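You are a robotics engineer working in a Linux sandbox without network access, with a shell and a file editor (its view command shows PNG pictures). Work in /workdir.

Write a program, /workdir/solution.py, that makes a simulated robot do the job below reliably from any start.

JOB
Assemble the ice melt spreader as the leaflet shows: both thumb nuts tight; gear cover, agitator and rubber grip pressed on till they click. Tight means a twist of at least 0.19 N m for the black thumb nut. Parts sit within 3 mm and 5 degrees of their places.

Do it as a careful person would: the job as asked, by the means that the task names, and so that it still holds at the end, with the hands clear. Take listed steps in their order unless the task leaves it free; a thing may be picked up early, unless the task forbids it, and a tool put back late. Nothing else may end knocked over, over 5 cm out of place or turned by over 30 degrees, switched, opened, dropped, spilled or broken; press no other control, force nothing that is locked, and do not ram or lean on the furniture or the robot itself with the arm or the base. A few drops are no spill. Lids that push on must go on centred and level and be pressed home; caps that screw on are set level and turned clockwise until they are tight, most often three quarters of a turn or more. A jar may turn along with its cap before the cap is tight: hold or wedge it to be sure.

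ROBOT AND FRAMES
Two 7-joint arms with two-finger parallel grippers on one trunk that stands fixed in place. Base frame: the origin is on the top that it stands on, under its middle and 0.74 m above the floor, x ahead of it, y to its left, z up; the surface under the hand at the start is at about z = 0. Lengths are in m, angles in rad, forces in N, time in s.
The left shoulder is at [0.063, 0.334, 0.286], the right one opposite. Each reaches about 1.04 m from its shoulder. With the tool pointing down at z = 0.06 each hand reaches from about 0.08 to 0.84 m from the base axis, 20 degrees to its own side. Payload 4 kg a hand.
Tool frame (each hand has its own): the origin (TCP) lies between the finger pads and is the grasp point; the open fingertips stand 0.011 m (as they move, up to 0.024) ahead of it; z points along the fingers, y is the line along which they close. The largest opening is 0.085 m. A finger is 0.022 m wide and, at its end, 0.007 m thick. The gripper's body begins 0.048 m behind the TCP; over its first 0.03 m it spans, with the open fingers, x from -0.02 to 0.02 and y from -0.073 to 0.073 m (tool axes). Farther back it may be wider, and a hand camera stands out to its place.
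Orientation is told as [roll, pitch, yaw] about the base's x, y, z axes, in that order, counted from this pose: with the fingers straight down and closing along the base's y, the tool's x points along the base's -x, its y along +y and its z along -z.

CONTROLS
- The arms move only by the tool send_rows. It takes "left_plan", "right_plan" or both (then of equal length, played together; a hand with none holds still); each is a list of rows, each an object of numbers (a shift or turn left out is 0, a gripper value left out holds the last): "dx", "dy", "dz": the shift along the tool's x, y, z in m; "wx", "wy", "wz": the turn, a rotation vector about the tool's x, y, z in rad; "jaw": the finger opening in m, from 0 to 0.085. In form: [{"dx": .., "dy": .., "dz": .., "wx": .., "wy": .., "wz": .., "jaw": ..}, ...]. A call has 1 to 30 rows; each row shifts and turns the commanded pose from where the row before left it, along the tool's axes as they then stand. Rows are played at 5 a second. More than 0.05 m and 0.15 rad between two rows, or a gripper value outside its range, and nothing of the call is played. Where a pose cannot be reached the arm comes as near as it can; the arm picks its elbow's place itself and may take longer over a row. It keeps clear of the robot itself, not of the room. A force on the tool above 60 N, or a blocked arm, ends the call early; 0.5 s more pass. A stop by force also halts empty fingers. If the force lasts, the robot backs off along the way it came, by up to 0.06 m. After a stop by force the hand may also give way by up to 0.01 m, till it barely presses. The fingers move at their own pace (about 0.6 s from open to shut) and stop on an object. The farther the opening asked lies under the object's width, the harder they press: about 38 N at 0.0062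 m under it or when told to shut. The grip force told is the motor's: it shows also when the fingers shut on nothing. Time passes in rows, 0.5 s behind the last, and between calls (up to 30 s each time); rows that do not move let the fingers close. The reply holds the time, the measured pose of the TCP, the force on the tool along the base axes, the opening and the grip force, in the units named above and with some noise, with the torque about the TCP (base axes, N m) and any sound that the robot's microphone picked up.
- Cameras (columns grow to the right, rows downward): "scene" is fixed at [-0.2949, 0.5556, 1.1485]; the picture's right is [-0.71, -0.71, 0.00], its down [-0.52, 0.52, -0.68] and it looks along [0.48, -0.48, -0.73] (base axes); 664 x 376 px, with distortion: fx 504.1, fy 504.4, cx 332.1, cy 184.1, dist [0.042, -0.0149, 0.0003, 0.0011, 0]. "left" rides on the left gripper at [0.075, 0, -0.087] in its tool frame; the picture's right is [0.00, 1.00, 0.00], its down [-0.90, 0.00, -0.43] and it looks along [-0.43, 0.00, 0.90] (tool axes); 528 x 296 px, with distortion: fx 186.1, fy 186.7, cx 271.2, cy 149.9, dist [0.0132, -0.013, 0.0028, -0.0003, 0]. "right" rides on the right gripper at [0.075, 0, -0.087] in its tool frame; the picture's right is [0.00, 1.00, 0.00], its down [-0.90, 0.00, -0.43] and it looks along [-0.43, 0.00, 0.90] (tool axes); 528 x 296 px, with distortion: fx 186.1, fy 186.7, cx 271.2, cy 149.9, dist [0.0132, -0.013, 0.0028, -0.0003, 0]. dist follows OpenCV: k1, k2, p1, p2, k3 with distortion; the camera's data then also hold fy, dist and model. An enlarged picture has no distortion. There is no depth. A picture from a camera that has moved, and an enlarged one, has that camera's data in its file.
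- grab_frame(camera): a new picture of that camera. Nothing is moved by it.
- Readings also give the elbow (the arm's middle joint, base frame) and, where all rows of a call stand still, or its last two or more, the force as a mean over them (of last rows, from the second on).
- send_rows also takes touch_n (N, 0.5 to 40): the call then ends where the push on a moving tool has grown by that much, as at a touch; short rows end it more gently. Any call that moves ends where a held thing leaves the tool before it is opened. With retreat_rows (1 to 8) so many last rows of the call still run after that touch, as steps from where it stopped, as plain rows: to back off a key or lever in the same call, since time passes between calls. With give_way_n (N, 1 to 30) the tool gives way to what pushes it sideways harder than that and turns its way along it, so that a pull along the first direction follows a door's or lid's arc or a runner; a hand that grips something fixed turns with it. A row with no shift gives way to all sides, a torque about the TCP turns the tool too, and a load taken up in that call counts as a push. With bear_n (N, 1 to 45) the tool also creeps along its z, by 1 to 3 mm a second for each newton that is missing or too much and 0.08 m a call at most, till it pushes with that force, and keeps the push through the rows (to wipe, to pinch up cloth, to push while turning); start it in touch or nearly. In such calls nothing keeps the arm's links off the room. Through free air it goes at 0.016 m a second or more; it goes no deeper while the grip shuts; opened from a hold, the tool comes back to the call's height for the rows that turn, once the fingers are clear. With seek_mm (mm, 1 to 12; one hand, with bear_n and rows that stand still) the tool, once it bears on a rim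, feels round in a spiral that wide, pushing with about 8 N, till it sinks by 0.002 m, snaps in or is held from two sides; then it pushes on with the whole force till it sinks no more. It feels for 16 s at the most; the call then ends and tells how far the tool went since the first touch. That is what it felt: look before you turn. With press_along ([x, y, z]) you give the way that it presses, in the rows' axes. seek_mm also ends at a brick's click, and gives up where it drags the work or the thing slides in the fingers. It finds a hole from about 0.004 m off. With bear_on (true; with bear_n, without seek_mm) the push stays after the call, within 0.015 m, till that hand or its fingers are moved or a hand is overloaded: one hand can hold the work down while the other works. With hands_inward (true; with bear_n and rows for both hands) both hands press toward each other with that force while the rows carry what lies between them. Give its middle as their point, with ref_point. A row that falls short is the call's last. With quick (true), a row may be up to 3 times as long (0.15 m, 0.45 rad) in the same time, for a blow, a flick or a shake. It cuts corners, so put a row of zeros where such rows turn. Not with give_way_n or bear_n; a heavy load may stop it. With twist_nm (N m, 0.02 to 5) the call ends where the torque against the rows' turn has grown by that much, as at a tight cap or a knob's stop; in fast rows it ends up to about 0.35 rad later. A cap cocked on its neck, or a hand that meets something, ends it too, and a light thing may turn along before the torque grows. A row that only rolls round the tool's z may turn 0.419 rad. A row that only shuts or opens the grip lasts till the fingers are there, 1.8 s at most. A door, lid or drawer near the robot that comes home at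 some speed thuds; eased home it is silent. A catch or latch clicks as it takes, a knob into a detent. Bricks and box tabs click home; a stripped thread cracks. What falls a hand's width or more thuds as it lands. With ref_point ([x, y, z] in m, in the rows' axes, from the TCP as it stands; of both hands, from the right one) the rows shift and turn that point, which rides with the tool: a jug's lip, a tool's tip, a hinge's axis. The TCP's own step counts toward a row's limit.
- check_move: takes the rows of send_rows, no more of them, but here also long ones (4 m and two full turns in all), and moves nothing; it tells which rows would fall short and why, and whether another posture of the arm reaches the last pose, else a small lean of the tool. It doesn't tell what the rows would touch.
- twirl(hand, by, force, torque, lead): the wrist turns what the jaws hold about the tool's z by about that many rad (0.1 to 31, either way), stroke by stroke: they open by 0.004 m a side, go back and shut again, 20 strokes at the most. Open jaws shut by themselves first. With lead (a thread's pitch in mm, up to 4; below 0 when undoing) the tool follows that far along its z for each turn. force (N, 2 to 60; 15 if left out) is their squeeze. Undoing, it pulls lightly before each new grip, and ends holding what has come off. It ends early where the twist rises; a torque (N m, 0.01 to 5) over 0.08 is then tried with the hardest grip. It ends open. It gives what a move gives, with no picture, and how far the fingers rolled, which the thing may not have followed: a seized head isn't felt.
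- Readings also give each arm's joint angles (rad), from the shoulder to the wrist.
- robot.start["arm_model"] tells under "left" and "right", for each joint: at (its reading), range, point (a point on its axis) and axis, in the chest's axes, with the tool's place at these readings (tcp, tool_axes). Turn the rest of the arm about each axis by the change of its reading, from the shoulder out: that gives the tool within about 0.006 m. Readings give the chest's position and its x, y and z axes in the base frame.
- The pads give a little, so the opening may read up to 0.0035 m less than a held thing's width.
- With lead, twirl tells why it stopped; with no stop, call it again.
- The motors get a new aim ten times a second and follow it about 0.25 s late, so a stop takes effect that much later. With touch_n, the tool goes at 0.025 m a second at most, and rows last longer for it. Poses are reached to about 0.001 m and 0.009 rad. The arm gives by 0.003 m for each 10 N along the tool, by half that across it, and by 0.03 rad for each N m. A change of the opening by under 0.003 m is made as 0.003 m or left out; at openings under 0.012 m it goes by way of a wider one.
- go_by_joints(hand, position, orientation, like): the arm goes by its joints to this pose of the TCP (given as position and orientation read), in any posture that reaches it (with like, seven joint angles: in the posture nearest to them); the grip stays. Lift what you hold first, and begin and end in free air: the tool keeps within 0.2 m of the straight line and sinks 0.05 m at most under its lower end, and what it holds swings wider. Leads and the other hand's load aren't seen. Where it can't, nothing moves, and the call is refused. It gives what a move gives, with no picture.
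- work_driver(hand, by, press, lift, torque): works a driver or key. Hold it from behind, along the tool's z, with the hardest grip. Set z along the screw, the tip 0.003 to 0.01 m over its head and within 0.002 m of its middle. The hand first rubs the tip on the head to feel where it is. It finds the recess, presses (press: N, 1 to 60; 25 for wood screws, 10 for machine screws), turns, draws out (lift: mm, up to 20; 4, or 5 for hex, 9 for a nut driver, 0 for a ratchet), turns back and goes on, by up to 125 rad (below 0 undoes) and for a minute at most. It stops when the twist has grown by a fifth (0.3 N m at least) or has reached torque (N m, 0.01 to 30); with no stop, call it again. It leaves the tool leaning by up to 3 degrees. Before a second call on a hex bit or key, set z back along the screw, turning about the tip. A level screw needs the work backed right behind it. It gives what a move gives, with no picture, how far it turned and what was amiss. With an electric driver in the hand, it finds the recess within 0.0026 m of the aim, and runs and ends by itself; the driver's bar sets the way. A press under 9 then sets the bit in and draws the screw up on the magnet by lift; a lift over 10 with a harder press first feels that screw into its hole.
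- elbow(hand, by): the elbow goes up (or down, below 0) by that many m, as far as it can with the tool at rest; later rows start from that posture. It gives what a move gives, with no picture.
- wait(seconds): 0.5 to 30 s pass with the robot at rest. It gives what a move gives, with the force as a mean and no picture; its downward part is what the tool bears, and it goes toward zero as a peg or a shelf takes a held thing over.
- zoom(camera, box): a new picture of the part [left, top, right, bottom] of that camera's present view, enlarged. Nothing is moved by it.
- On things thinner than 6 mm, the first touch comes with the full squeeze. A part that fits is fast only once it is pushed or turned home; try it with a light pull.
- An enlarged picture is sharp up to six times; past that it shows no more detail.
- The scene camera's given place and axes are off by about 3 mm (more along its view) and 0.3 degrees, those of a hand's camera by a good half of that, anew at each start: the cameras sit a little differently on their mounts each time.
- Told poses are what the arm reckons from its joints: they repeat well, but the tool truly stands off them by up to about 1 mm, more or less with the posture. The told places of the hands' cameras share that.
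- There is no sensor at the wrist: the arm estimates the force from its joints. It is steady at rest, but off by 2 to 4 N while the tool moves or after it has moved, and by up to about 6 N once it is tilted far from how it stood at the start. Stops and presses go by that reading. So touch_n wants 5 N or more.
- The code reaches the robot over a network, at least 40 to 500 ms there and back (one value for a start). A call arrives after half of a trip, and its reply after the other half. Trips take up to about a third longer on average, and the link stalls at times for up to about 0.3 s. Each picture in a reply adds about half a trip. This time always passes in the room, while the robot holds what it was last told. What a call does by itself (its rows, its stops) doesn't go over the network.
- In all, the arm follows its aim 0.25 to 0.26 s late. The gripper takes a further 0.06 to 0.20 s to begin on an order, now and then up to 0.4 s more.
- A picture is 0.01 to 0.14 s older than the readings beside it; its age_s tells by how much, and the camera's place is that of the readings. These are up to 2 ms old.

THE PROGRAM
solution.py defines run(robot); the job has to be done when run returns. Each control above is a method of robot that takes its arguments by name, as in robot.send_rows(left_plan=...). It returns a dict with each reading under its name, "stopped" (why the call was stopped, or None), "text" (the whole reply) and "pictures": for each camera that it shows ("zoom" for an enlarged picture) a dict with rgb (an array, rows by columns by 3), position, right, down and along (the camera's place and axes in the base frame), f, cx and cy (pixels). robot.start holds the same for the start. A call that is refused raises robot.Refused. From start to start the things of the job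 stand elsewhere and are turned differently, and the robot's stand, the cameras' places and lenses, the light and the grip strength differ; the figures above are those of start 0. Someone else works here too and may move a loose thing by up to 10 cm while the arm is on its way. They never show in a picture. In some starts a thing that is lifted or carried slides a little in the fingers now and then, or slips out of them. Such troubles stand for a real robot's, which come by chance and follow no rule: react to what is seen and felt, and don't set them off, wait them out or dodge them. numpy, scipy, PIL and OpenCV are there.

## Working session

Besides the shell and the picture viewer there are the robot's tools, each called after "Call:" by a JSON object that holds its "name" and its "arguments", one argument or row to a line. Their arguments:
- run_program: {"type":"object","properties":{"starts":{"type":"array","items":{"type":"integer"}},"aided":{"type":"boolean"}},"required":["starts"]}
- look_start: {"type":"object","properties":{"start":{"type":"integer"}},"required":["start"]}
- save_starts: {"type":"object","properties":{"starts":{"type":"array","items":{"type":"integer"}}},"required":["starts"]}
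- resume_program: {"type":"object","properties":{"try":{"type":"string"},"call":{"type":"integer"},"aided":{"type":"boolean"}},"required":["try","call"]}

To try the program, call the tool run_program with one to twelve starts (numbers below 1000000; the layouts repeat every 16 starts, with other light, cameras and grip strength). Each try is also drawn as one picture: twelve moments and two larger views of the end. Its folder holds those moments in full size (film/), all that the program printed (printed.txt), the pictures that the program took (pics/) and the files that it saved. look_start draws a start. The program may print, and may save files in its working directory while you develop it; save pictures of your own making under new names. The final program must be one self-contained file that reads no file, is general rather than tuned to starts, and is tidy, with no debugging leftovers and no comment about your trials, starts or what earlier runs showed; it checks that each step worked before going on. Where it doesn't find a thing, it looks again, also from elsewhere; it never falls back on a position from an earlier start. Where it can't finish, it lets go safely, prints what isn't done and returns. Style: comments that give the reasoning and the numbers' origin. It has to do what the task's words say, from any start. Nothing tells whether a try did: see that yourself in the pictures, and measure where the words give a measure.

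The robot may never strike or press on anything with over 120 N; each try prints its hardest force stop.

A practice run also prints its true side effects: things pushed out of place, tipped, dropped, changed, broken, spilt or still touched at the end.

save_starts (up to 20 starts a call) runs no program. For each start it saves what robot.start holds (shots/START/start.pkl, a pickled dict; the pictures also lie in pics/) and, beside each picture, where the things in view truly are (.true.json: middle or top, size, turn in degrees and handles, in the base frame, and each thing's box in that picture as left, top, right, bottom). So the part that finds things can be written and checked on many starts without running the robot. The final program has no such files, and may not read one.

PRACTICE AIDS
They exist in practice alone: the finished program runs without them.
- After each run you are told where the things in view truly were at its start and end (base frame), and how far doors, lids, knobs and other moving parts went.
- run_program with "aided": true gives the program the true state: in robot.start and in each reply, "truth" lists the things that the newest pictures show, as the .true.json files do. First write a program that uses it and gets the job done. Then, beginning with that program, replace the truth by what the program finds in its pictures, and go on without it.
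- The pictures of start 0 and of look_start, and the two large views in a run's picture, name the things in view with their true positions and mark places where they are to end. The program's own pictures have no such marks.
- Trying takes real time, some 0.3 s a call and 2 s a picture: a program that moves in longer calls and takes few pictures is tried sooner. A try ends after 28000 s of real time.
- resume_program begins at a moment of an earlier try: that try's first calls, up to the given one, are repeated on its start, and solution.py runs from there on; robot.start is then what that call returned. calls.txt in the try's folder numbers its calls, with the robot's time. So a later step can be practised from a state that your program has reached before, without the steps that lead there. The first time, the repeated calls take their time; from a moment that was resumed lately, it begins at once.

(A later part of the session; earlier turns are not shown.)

```bash
cd /workdir && cat dev/show.py dev/meas.py dev/off.py dev/t4.py dev/lib.py; ls shots/0 start0/pics runs/017_start9; cat shots/0/pics/000_scene.true.json | head -c 3000
```

```text
# show.py rundir cols scale n1[:view] n2 ... : draws the fits noted in a run
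import pickle,glob,sys,os
for _f in sorted(glob.glob('/workdir/src/[a-y]_*.py')): exec(compile(open(_f).read(),_f,'exec'))
def unpack(p):
    if isinstance(p,list): return Group([(unpack(m),T) for m,T in p])
    s=Shape(); s.__dict__.update(p); s.tags=[None]*len(s.points); return s
def load_note(d,n):
    N=pickle.load(open(f'{d}/n{n}.pkl','rb')); V=[]
    for v in N['views']:
        T=v['pose']; pic=dict(right=T[:3,0],down=T[:3,1],along=T[:3,2],position=T[:3,3],rgb=cv2.imdecode(v['rgb'],1),f=v['f'],cx=v['centre'][0]+.5,cy=v['centre'][1]+.5)
        V.append(View(pic,T,[(unpack(s),t) for s,t in v['screens']]))
    N['views']=V; N['shape']=unpack(N['shape']); N['others']=[(unpack(s),t) for s,t in N['others']]
    return N
def draw(v,items,others=(),k=1,g=0.7,label=''):
    im=cv2.resize((255*(v.rgb[:,:,::-1]/255.)**g).astype(np.uint8),(int(528*k),int(296*k)),interpolation=cv2.INTER_CUBIC if k>=1 else cv2.INTER_AREA)
    kk=k*528/v.size[0]
    for sh,T in items:
        p,px,n=v.edges(sh,T,others)
        if len(p)==0: continue
        off,st=v.nearest_edges(px,n,2.5)
        for q,o,s in zip(px,off,st):
            good=s>EDGE_FLOOR and abs(o)<max(1,0.5*MM/v.pixel(T[:3,3]))
            cv2.circle(im,tuple(np.round(((q+0.5)*kk-0.5)*16).astype(int)),int(16*0.55*k**0.5),(0,255,0) if good else (0,0,255),-1,cv2.LINE_AA,4)
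    cv2.putText(im,label,(3,12),0,0.42,(0,255,255),1)
    return im
def sheet(ims,cols,out='/tmp/a.png'):
    ims=list(ims)
    while len(ims)%cols: ims.append(ims[0]*0)
    cv2.imwrite(out,np.vstack([np.hstack(ims[i:i+cols]) for i in range(0,len(ims),cols)]))
def rundir(a):
    return a if '/' in a else sorted(glob.glob('/workdir/runs/*_start'+a))[-1]
if __name__=='__main__' and len(sys.argv)>4:
    d=rundir(sys.argv[1]); ims=[]
    for a in sys.argv[4:]:
        n,_,i=a.partition(':'); N=load_note(d,n)
        for v in ([N['views'][int(i)]] if i else N['views']):
            ims.append(draw(v,[] if os.environ.get('RAW') else [(N['shape'],N['T'])],N['others'],float(sys.argv[3]),label=f"n{n} {N['label']}"))
    sheet(ims,int(sys.argv[2]))
__name__='x'
exec(open('/workdir/dev/show.py').read())
_s=open('/workdir/dev/lib.py').read()
exec(_s[_s.index('def measure'):_s.index('def bundle2')])
# offline: planning on the saved starts
import pickle,glob,sys,os,json,time
os.chdir('/tmp')
for _f in sorted(glob.glob('/workdir/src/[a-y]_*.py'))+['/workdir/dev/hooks.py']: exec(compile(open(_f).read(),_f,'exec'))
class Fake:
    Refused=KeyError
    def __init__(s,n): s.start=pickle.load(open(f'/workdir/shots/{n}/start.pkl','rb'))
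def truths(n):
    out=[]
    for c in ('scene','left','right'):
        for t in json.load(open(f'/workdir/shots/{n}/pics/000_{c}.true.json'))['things']:
            if not any(u['name']==t['name'] and u['centre']==t['centre'] for u in out): out.append(t)
    return out
def bench_at(n):
    b=Bench(Fake(n)); seed(b,truths(n)); return b
class Sim(Fake):
    """kinematic stand-in: moves succeed, pictures are not taken"""
    def attach(s,b):
        s.b=b; s.state={h.name:dict(q=h.q.copy(),T=h.tool.copy(),w=.085) for h in b.hands}; s.t=0; s.n=0; s.worst=(1,'')
    def reply(s,stopped=None):
        r=dict(t=s.t,stopped=stopped); s.n+=1
        for n,st in s.state.items():
            r.update({n+'_position':st['T'][:3,3],n+'_orientation':Rotation.from_matrix((st['T']@DOWN)[:3,:3]).as_euler('xyz'),n+'_joint angles':st['q'],n+'_width':st['w'],n+'_ft_force':[0,0,0],n+'_torque':[0,0,0]})
        return r
    def wait(s,seconds): return s.reply()
    def twirl(s,**k): return s.reply()
    def go_by_joints(s,hand,position,orientation,like):
        st=s.state[hand]; st['q']=np.array(like); st['T']=pose(Rotation.from_euler('xyz',orientation).as_matrix(),position)@DOWN
        return s.reply()
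    def send_rows(s,**k):
        h=[h for h in s.b.hands if h.name+'_plan' in k][0]; st=s.state[h.name]
        for row in k[h.name+'_plan']:
            T=st['T']@shift(*[row.get(a,0) for a in ('dx','dy','dz')])@turn(*[row.get(a,0) for a in ('wx','wy','wz')])
            q=h.arm.solve(T,0.0)
            if q is None or np.abs(q-st['q']).max()>1.2: print('SHORT',h.name,f1(st['q'],1,2),[f.name for f in traceback.extract_stack()[-5:-2]],end=' '); return s.reply()
            st['q'],st['T']=q,T
            if 'jaw' in row: st['w']=row['jaw']
        return s.reply()
def sim_at(n):
    r=Sim(n); b=Bench(r); seed(b,truths(n)); r.attach(b); return b
exec(open('/workdir/dev/off.py').read())
Bench.fit_part=lambda *a:None; Bench.fit_body=lambda *a,**k:None; Bench.fit_spindle=lambda *a:None; Bench.fit_hold=lambda *a:None; Bench.check=lambda *a:None
Hand.look=lambda *a,**k:None
def say(*a):
    if a[0].startswith('STUCK'): print(*a,end=' ')
    if a[0].startswith('=='):
        w=a[0].split(':'); (float(w[1].split('cost')[1].split()[0])>2 or 'detour' in a[0]) and print(w[0].split()[-1],w[1].replace(', tilt ','').replace(' cost ','/').replace('left','l').replace('right','r').replace(' detour by','D').strip(),end=' | ')
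for n in map(int,sys.argv[1:]):
    b=sim_at(n); t0=time.time(); print(n,end=': ')
    for p in b.parts:
        try:
            if p.pose is None: raise Trouble('?')
            b.install(p)
        except Trouble as e:
            print('!!',p.name,e,end=' | '); p.fitted=p.seat; p.pose=b.body.pose@p.seat
            for h in b.hands: h.held=None
    print('%.0fs %d calls'%(time.time()-t0,b.robot.n),flush=True)
import pickle,glob,sys,os
for _f in sorted(glob.glob('/workdir/src/[a-y]_*.py')): exec(compile(open(_f).read(),_f,'exec'))
def load(f,mount=np.eye(4)):
    v=View(pickle.load(open(f,'rb')),mount); v.name=os.path.basename(f)[:-4]
    tool=v.told@inv(CAMERA_DEV)
    v.screens=[(FING_DEV,tool)]
    return v
CAMERA_DEV=pose(np.array([[0,1,0],[-0.9022,0,-0.4314],[-0.4314,0,0.9022]]).T,(0.075,0,-0.087))
FING_DEV=Shape().box(-13,13,41,56,-30,13).box(-13,13,-56,-41,-30,13).box(-20,20,-75,75,-130,-48).box(-20,20,35,75,-50,-20).box(-20,20,-75,-35,-50,-20)
def draw(v,items,others=(),k=2,g=0.7):
    im=cv2.resize((255*(v.rgb[:,:,::-1]/255.)**g).astype(np.uint8),None,fx=k,fy=k,interpolation=cv2.INTER_CUBIC)
    for sh,T in items:
        p,px,n=v.edges(sh,T,others)
        if len(p)==0: continue
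        off,st=v.nearest_edges(px,n,2.5)
        for q,o,s in zip(px,off,st):
            good=s>EDGE_FLOOR and abs(o)<max(1,0.5*MM/v.pixel(T[:3,3]))
            cv2.circle(im,tuple(np.round(((q+0.5)*k-0.5)*16).astype(int)),int(16*0.6*k**0.5),(0,255,0) if good else (0,0,255),-1,cv2.LINE_AA,4)
    return im
def sheet(ims,cols,out='/tmp/a.png'):
    ims=list(ims)
    while len(ims)%cols: ims.append(ims[0]*0)
    cv2.imwrite(out,np.vstack([np.hstack(ims[i:i+cols]) for i in range(0,len(ims),cols)]))
def bundle(views,shape,T,mount=np.eye(4),reaches=(3,3,2,2,1.5,1,1,.7,.7,.6),free=(.02,.02,0,0,0,.2)):
    fr=np.r_[free,[.003]*3,[.005]*3]
    m=np.zeros(6)
    for r in reaches:
        A=np.eye(12);b=np.r_[np.zeros(6),-m]
        for v in views:
            v.pose=v.told@mount
            w,n,o,wt=matches(v,shape,T,r*MM)
            J=np.c_[twist_rows(v,w,n,shift(*T[:3,3])),-twist_rows(v,w,n,v.pose)]*fr
            A+=J.T@(J*wt[:,None]); b+=J.T@(o*wt)
        d=np.linalg.solve(A,b); m+=d[6:]; d=d*fr
        T=nudge(T,d[:6],shift(*T[:3,3])); mount=mount@shift(*d[6:9])@turn(*d[9:])
    for v in views: v.pose=v.told@mount
    return T,mount
def measure(views,shape,T,reach=1.5,others=()):
    acc={}
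    for v in views:
        w,n,o,wt=matches(v,shape,T,reach*MM,others)
        if len(w)==0: continue
        J=twist_rows(v,w,n,T)[:,:3]*MM; P=apply(inv(T),w)/MM
        for t,j,oo,ww,p in zip(v.last_tags,J,o,wt,P):
            if t[0]!='line':
                rad=unit(np.r_[p[:2]-np.array(t[-1]),0]); j=np.r_[j,j@rad]
            acc.setdefault(t,[]).append((j,oo,ww))
    for t,l in acc.items():
        J=np.array([a[0] for a in l]);o=np.array([a[1] for a in l]);w0=np.array([a[2] for a in l]);w=w0
        for i in range(5):
            d=np.linalg.solve(J.T@(J*w[:,None])+np.eye(J.shape[1])*.5,J.T@(o*w)); w=w0/(1+((o-J@d)/.7)**2)
        f=lambda x:'('+','.join('%g'%round(float(a),1) for a in np.ravel(x))+')'
        print(t[0],' '.join(f(a) for a in t[1:]),'d',' '.join('%.1f'%a for a in d),'n',len(l),'ok %.2f'%np.mean((w0>0)&(abs(o-J@d)<1)))
from scipy import ndimage
def score_pts(views,T,P,Tn,occ=None,blur=0.8):
    """P (K,N,3) candidates in the shape frame (mm); Tn (N,3)"""
    tot=np.zeros(len(P));cnt=0
    mid=P[len(P)//2]*MM
    for v in views:
        w=apply(T,mid); seen=v.clear(w)
        if occ is not None: seen&=~occ.hides(mid,apply(inv(T),v.eye),-2.5*MM)
        if not seen.any(): continue
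        run=v.project(apply(T,mid+1e-4*Tn))-v.project(w); way=np.round((np.arctan2(run[:,1],run[:,0])+np.pi/2)/(np.pi/8)).astype(int)%8
        px=v.project(apply(T,P[:,seen]*MM)); S=v.slopes(blur)
        tot+=ndimage.map_coordinates(S,[np.broadcast_to(way[seen],px.shape[:2]),px[...,1],px[...,0]],order=1).sum(1); cnt+=seen.sum()
    return tot/max(cnt,1)
def peaks(sc,axes,n=4,label=''):
    sc=sc.reshape([len(a) for a in axes]); mx=ndimage.maximum_filter(sc,5)
    idx=np.argwhere(sc==mx); idx=sorted(idx,key=lambda i:-sc[tuple(i)])[:n]
    print(label,' | '.join(','.join('%.1f'%a[k] for a,k in zip(axes,i))+' :%.2f'%sc[tuple(i)] for i in idx))
def scan_ring(views,T,at,rs,zs,occ=None,n=4):
    rs=np.arange(*rs,0.2);zs=np.arange(*zs,0.25);a=np.linspace(0,2*np.pi,40,endpoint=False)
    P=np.array([np.c_[at[0]+r*np.cos(a),at[1]+r*np.sin(a),z+0*a] for r in rs for z in zs])
    peaks(score_pts(views,T,P,np.c_[-np.sin(a),np.cos(a),0*a],occ),[rs,zs],n,'ring%s r,z'%(at,))
def scan_line(views,T,axis,span,us,ws,occ=None,n=4):
    us=np.arange(*us,0.25);ws=np.arange(*ws,0.25);s=np.linspace(*span,15);o=[i for i in range(3) if i!=axis]
    P=np.zeros((len(us),len(ws),15,3));P[...,axis]=s;P[...,o[0]]=us[:,None,None];P[...,o[1]]=ws[None,:,None]
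    Tn=np.zeros((15,3));Tn[:,axis]=1
    peaks(score_pts(views,T,P.reshape(-1,15,3),Tn,occ),[us,ws],n,'line along %s %s '%('xyz'[axis],span)+','.join('xyz'[i] for i in o))
def scan_wall(views,T,z0,z1,xs,ys,rs,n=1):
    xs=np.arange(*xs,0.25);ys=np.arange(*ys,0.25);rs=np.arange(*rs,0.2);tot=0
    G=np.array(list(itertools.product(xs,ys,rs)))
    for v in views:
        e=apply(inv(T),v.eye)/MM; d=e[:2]-G[:,:2]; a0=np.arctan2(d[:,1],d[:,0]); da=np.arccos(np.clip(G[:,2]/np.linalg.norm(d,axis=1),0,1))
        zz=np.linspace(z0,z1,6);P=np.zeros((len(G),12,3))
        for k,sg in enumerate((-1,1)):
            P[:,k*6:k*6+6,0]=(G[:,0]+G[:,2]*np.cos(a0+sg*da))[:,None];P[:,k*6:k*6+6,1]=(G[:,1]+G[:,2]*np.sin(a0+sg*da))[:,None];P[:,k*6:k*6+6,2]=zz
        tot=tot+score_pts([v],T,P,np.tile(UP,(12,1)))
    peaks(tot/len(views),[xs,ys,rs],n,'wall z %g..%g x,y,r'%(z0,z1))
def bundle2(groups,mount,reaches=(2,2,1.5,1,1,1,.7,.7,.7)):
    """groups: list of [views, shape, T, freedom]"""
    n=len(groups); m=np.r_[mount[:3,3],rotvec(mount)]/np.r_[[.003]*3,[.005]*3]
    for r in reaches:
        A=np.eye(6*n+6);b=np.r_[np.zeros(6*n),-m]
        for k,(V,S,T,fr) in enumerate(groups):
            for v in V:
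                v.pose=v.told@mount
                w,nn,o,wt=matches(v,S,T,r*MM)
                if not len(w): continue
                wt=wt*min(1,150/len(w))
                J=np.zeros((len(w),6*n+6));J[:,6*k:6*k+6]=twist_rows(v,w,nn,shift(*T[:3,3]))*fr;J[:,-6:]=-twist_rows(v,w,nn,v.pose)*np.r_[[.003]*3,[.005]*3]
                A+=J.T@(J*wt[:,None]); b+=J.T@(o*wt)
        d=np.linalg.solve(A,b); m+=d[-6:]
        for k,g in enumerate(groups): g[2]=nudge(g[2],d[6*k:6*k+6]*g[3],shift(*g[2][:3,3]))
        mount=mount@shift(*d[-6:-3]*.003)@turn(*d[-3:]*.005)
    for g in groups:
        for v in g[0]: v.pose=v.told@mount
    return mount
runs/017_start9:
calls.txt
film
film.png
log.txt
n1.pkl
pics
printed.txt
solution.py

shots/0:
pics
start.pkl

start0/pics:
000_left.json
000_left.png
000_right.json
000_right.png
000_scene.json
000_scene.png
{"time_s": 0.0, "things": [{"name": "spreader body", "centre": [0.309, -0.196, 0.061], "size": [0.196, 0.1, 0.122], "yaw": -92.0, "tilt": 0, "foot_top_z": [0.0, 0.122], "box": [341, 162, 404, 231]}, {"name": "gear spindle", "centre": [0.467, -0.07, 0.064], "size": [0.024, 0.024, 0.117], "yaw": -58.0, "tilt": 0, "foot_top_z": [0.005, 0.122], "box": [297, 177, 305, 205]}, {"name": "gear crank", "centre": [0.263, -0.377, 0.025], "size": [0.092, 0.041, 0.064], "yaw": 137.0, "tilt": 21, "foot_top_z": [-0.022, 0.071], "box": [411, 167, 425, 199]}, {"name": "spinner disc", "centre": [0.167, 0.142, 0.011], "size": [0.088, 0.087, 0.022], "yaw": 95.0, "tilt": 0, "foot_top_z": [0.0, 0.022], "box": [302, 300, 337, 332]}, {"name": "hopper deck", "centre": [0.501, 0.118, 0.009], "size": [0.124, 0.1, 0.017], "yaw": 27.0, "tilt": 0, "foot_top_z": [0.0, 0.017], "box": [217, 217, 236, 248]}, {"name": "flow disc", "centre": [0.347, -0.012, 0.01], "size":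 [0.05, 0.05, 0.019], "yaw": 160.0, "tilt": 0, "foot_top_z": [0.0, 0.019], "box": [306, 232, 324, 247]}, {"name": "hopper", "centre": [0.523, -0.592, 0.04], "size": [0.124, 0.122, 0.08], "yaw": 112.0, "tilt": 0, "foot_top_z": [0.0, 0.08], "box": [384, 88, 420, 124]}, {"name": "lump sieve", "centre": [0.305, -0.511, 0.012], "size": [0.116, 0.116, 0.024], "yaw": -122.0, "tilt": 0, "foot_top_z": [0.0, 0.024], "box": [417, 147, 454, 173]}, {"name": "gear cover", "centre": [0.242, 0.029, 0.018], "size": [0.072, 0.068, 0.036], "yaw": 12.0, "tilt": 0, "foot_top_z": [0.0, 0.036], "box": [312, 251, 349, 286]}, {"name": "black thumb nut", "centre": [0.502, -0.167, 0.008], "size": [0.026, 0.026, 0.015], "yaw": 109.0, "tilt": 0, "foot_top_z": [0.0, 0.015], "box": [313, 177, 321, 185]}, {"name": "black thumb nut", "centre": [0.139, -0.34, 0.008], "size": [0.026, 0.026, 0.015], "yaw": -110.0, "tilt": 0, "foot_top_z": [0.0, 0.015], "box": [441, 210, 451, 219]}, {"name": "agitator", "centre": [0.432, -0.142, 0.009], "size": [0.044, 0.017, 0.018], "yaw": -160.0, "tilt": 0, "foot_top_z": [0.0, 0.018], "box": [320, 193, 334, 201]}, {"name": "rubber grip", "centre": [0.216, -0.149, 0.015], "size": [0.03, 0.03, 0.09], "yaw": -89.0, "tilt": 90, "foot_top_z": [0.0, 0.03], "box": [368, 222, 396, 249]}, {"name": "spindle holder", "centre": [0.467, -0.07, 0.008], "size": [0.056, 0.056, 0.015], "yaw": -58.0, "tilt": 0, "foot_top_z": [0.0, 0.015], "box": [290, 194, 313, 214]}, {"name": "crank rest", "centre": [0.46, -0.397, 0.027], "size": [0.054, 0.052, 0.054], "yaw": -90.0, "tilt": 0, "foot_top_z": [0.0, 0.054], "box": [365, 136, 388, 161]}, {"name": "spreader leaflet", "centre": [0.633, -0.212, 0.133], "size": [0.42, 0.193, 0.265], "yaw": -90.0, "tilt": 0, "foot_top_z": [0.0, 0.265], "box": [243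, 53, 364, 198]}]}
```

View /workdir/start0/pics/000_scene.png

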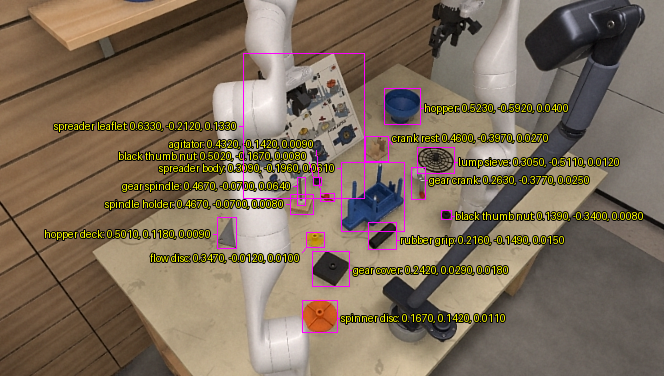

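```bash
cd /workdir && cat runs/018_start9/log.txt | tail -30; cat runs/014_start2/log.txt | sed -n 1,200p | cut -c1-150 | tail -75
```

```text
  [1] t204 l send_rows {'bear_n': 15, 'seek_mm': 3} p 380.4 -65.8 105.9 F 1 3 6 Tz 0.05 w 20.4  {'the left tool went since the first touch': [-0.0006, 0.0004, -0.0026]}
  [2] t211 l send_rows {'bear_n': 8} p 378.6 -67.4 103.9 F -1 1 8 Tz 0.14 w 20.8  
  [3] t217 l send_rows {'bear_n': 8} p 379.0 -67.4 104.1 F -0 -0 8 Tz -0.02 w 20.8  
  [4] t220 l send_rows {'bear_n': 30} p 378.2 -67.7 102.9 F -6 6 30 Tz 0.03 w 20.8  
  [97] t143 l go_by_joints  p 216.5 -29.2 240.5 F -0 -2 -2 Tz 0.08 w 22.1  
  [98] t146 l go_by_joints  p 324.8 -186.9 239.7 F 0 -1 -2 Tz 0.10 w 22.1  
  [99] t147 l go_by_joints  p 325.1 -186.8 210.4 F -1 0 -1 Tz 0.24 w 22.1  
n25 body s0.76 d 0.6 -0.4 1.7 r 0.0 -0.2 -0.1
n26 spindle s0.74 d 1.5 1.7 -0.0 r -0.8 0.8 0.0
n27 hold s0.93 d 0.0 0.1 -0.1 r -0.2 -0.6 -0.4
  [104] t151 l send_rows  p 354.1 -160.9 206.7 F 1 -3 -1 Tz 0.11 w 22.1  
  [105] t152 l send_rows  p 354.1 -160.8 211.3 F 1 -3 -2 Tz -0.06 w 22.1  
n28 body s0.77 d 0.1 0.1 0.0 r 0.1 -0.1 0.0
n29 spindle s0.74 d 0.0 0.2 0.3 r -0.1 -0.0 -0.0
  [108] t156 l send_rows  p 354.2 -161.2 175.7 F 1 -0 -1 Tz 0.10 w 22.1  
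  [109] t157 l send_rows {'touch_n': 6} p 354.2 -161.1 165.4 F 0 0 0 Tz 0.15 w 22.1  
entry touched False height 62.4
  [110] t161 l send_rows {'touch_n': 6} p 355.5 -160.4 120.7 F -0 -2 -1 Tz 0.16 w 22.1  
slide touched False height 17.7
  [111] t164 l send_rows {'touch_n': 6} p 355.2 -160.2 109.4 F -1 -2 1 Tz 0.20 w 22.1 stopped in row 12 (left hand): TOUCH 
seat touched True height 6.4
  [112] t167 l send_rows {'bear_n': 30, 'press_along': [-0.02, 0.03, 1.0]} p 354.7 -161.1 100.9 F -5 8 30 Tz 0.27 w 22.1  {'heard': 'snap'}
pressed height -2.1 snap
  [113] t168 l send_rows  p 354.7 -161.1 100.9 F -5 8 30 Tz 0.27 w 22.1  
  [114] t170 l send_rows  p 354.5 -161.0 100.9 F -6 8 30 Tz 0.24 w 22.1  
  [115] t171 l send_rows  p 354.5 -161.0 100.8 F -6 8 30 Tz 0.24 w 22.1  
  [116] t172 l send_rows  p 354.6 -161.0 100.8 F -6 8 30 Tz 0.27 w 22.1  
  [117] t174 l send_rows  p 354.4 -160.6 100.7 F -0 -1 -1 Tz 0.23 w 30.1  
  [118] t176 l send_rows  p 356.1 -161.9 99.8 F -0 0 9 Tz 0.24 w 30.4  
  [119] t177 l send_rows  p 355.6 -161.1 168.3 F -0 -1 -1 Tz -0.05 w 30.1  
  [120] t178 l send_rows  p 355.6 -160.6 167.9 F -0 -1 0 Tz -0.01 w 85.1  
n30 body s0.75 d 0.1 -0.4 -0.3 r -0.3 -0.1 -0.0
n31 check s0.95 d -1.0 0.0 0.1 r -0.5 1.1 0.1
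== spinner disc: right, tilt 0
  [124] t184 l go_by_joints  p 377.1 86.8 259.9 F -1 -1 -1 Tz 0.03 w 85.1  
  [125] t188 r go_by_joints  p 359.5 -305.9 332.6 F 0 -1 -1 Tz 0.03 w 85.1  
  [126] t191 r go_by_joints  p 274.6 -101.9 285.9 F 0 -1 1 Tz 0.09 w 85.1  
  [127] t194 r go_by_joints  p 66.8 -9.9 240.1 F 2 -1 -0 Tz 0.04 w 85.1  
  [128] t196 r go_by_joints  p 71.3 172.2 126.5 F -0 -1 -1 Tz 0.03 w 85.1  
  [129] t198 r send_rows  p 71.4 172.3 127.0 F -0 -1 -0 Tz 0.01 w 38.4  
n32 spinner disc s0.94 d -0.4 0.3 0.3 r -0.1 -0.0 0.3
  [132] t201 r send_rows  p 70.7 171.8 71.8 F 0 -1 -1 Tz 0.03 w 38.4  
n33 spinner disc s0.95 d 0.0 0.0 -0.3 r 0.0 -0.1 -0.1
  [134] t204 r send_rows {'touch_n': 8} p 70.5 172.2 36.9 F -1 -1 1 Tz 0.01 w 38.4  
n34 spinner disc s0.95 d -0.0 0.0 -0.1 r 0.1 -0.0 0.0
  [136] t206 r send_rows  p 70.5 172.3 36.9 F -1 -1 1 Tz 0.02 w 19.2  
width 19.2 of 20.0
  [137] t207 r send_rows  p 70.4 172.4 57.1 F 0 0 -1 Tz 0.04 w 19.2  
  [138] t208 r send_rows  p 70.5 172.6 127.1 F -1 -1 -2 Tz -0.01 w 19.2  
n35 hold s0.93 d -0.1 -0.0 0.2 r 0.2 -0.4 -0.6
  [141] t212 r go_by_joints  p 66.5 -10.5 239.8 F -1 -0 1 Tz 0.08 w 19.2  
  [142] t218 r go_by_joints  p 370.3 -101.4 196.1 F -0 -1 -1 Tz 0.10 w 19.2  
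n36 body s0.73 d -0.3 0.7 -0.5 r -0.0 0.1 0.1
n37 spindle s0.78 d -0.1 0.8 0.1 r -0.4 -0.1 -0.0
n38 hold s0.96 d -0.0 0.0 0.2 r 0.1 -0.1 0.4
  [147] t221 r send_rows  p 354.9 -159.0 190.8 F 0 -0 -1 Tz 0.05 w 19.2  
n39 body s0.79 d 0.0 -0.2 -0.2 r -0.0 -0.1 -0.0
n40 spindle s0.75 d -0.2 0.8 0.2 r -0.4 -0.1 -0.0
  [150] t224 r send_rows  p 354.2 -158.7 183.9 F -0 0 -0 Tz 0.02 w 19.2  
  [151] t225 r send_rows  p 355.1 -157.5 183.7 F -0 0 -0 Tz 0.05 w 19.2  
  [152] t227 r send_rows  p 354.0 -158.8 183.5 F -0 1 -1 Tz 0.13 w 19.2  
  [153] t228 r send_rows  p 355.0 -158.5 183.4 F -0 0 -1 Tz 0.05 w 19.2  
  [154] t230 r send_rows {'touch_n': 6} p 355.0 -158.4 173.8 F -0 -1 0 Tz 0.04 w 19.2  
entry touched False height 50.7
  [155] t233 r send_rows {'touch_n': 6} p 355.4 -158.6 140.7 F -0 -0 1 Tz 0.09 w 19.2  
slide touched False height 17.6
  [156] t236 r send_rows {'touch_n': 6} p 355.9 -158.5 122.9 F -0 -1 0 Tz 0.09 w 19.2 stopped in row 15 (right hand): TOUCH 
seat touched True height -0.2
  [157] t238 r send_rows  p 355.9 -158.5 122.9 F -0 -1 0 Tz 0.10 w 28.2  
  [158] t239 r send_rows  p 355.4 -158.9 132.5 F -1 -0 -0 Tz 0.05 w 28.2  
  [159] t240 r send_rows  p 356.0 -159.1 208.8 F 0 -2 -2 Tz 0.03 w 28.2  
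  [160] t242 r send_rows  p 355.7 -159.0 208.4 F 1 -2 -1 Tz 0.01 w 85.1  
n41 body s0.67 d 0.2 0.2 1.6 r 0.2 0.2 0.5
n42 check s0.97 d 0.1 -0.7 -1.0 r 0.1 0.3 0.1
== hopper deck: right, tilt 0
  [164] t249 l go_by_joints  p 192.0 -10.1 322.1 F 0 0 -1 Tz 0.09 w 85.1  
  [165] t251 l go_by_joints  p 4.0 15.4 380.1 F 1 -1 -1 Tz -0.11 w 85.1  
  [166] t253 l go_by_joints  p -30.7 -182.1 380.0 F -0 -0 -1 Tz 0.00 w 85.1  
TROUBLE the right arm finds no free way
```

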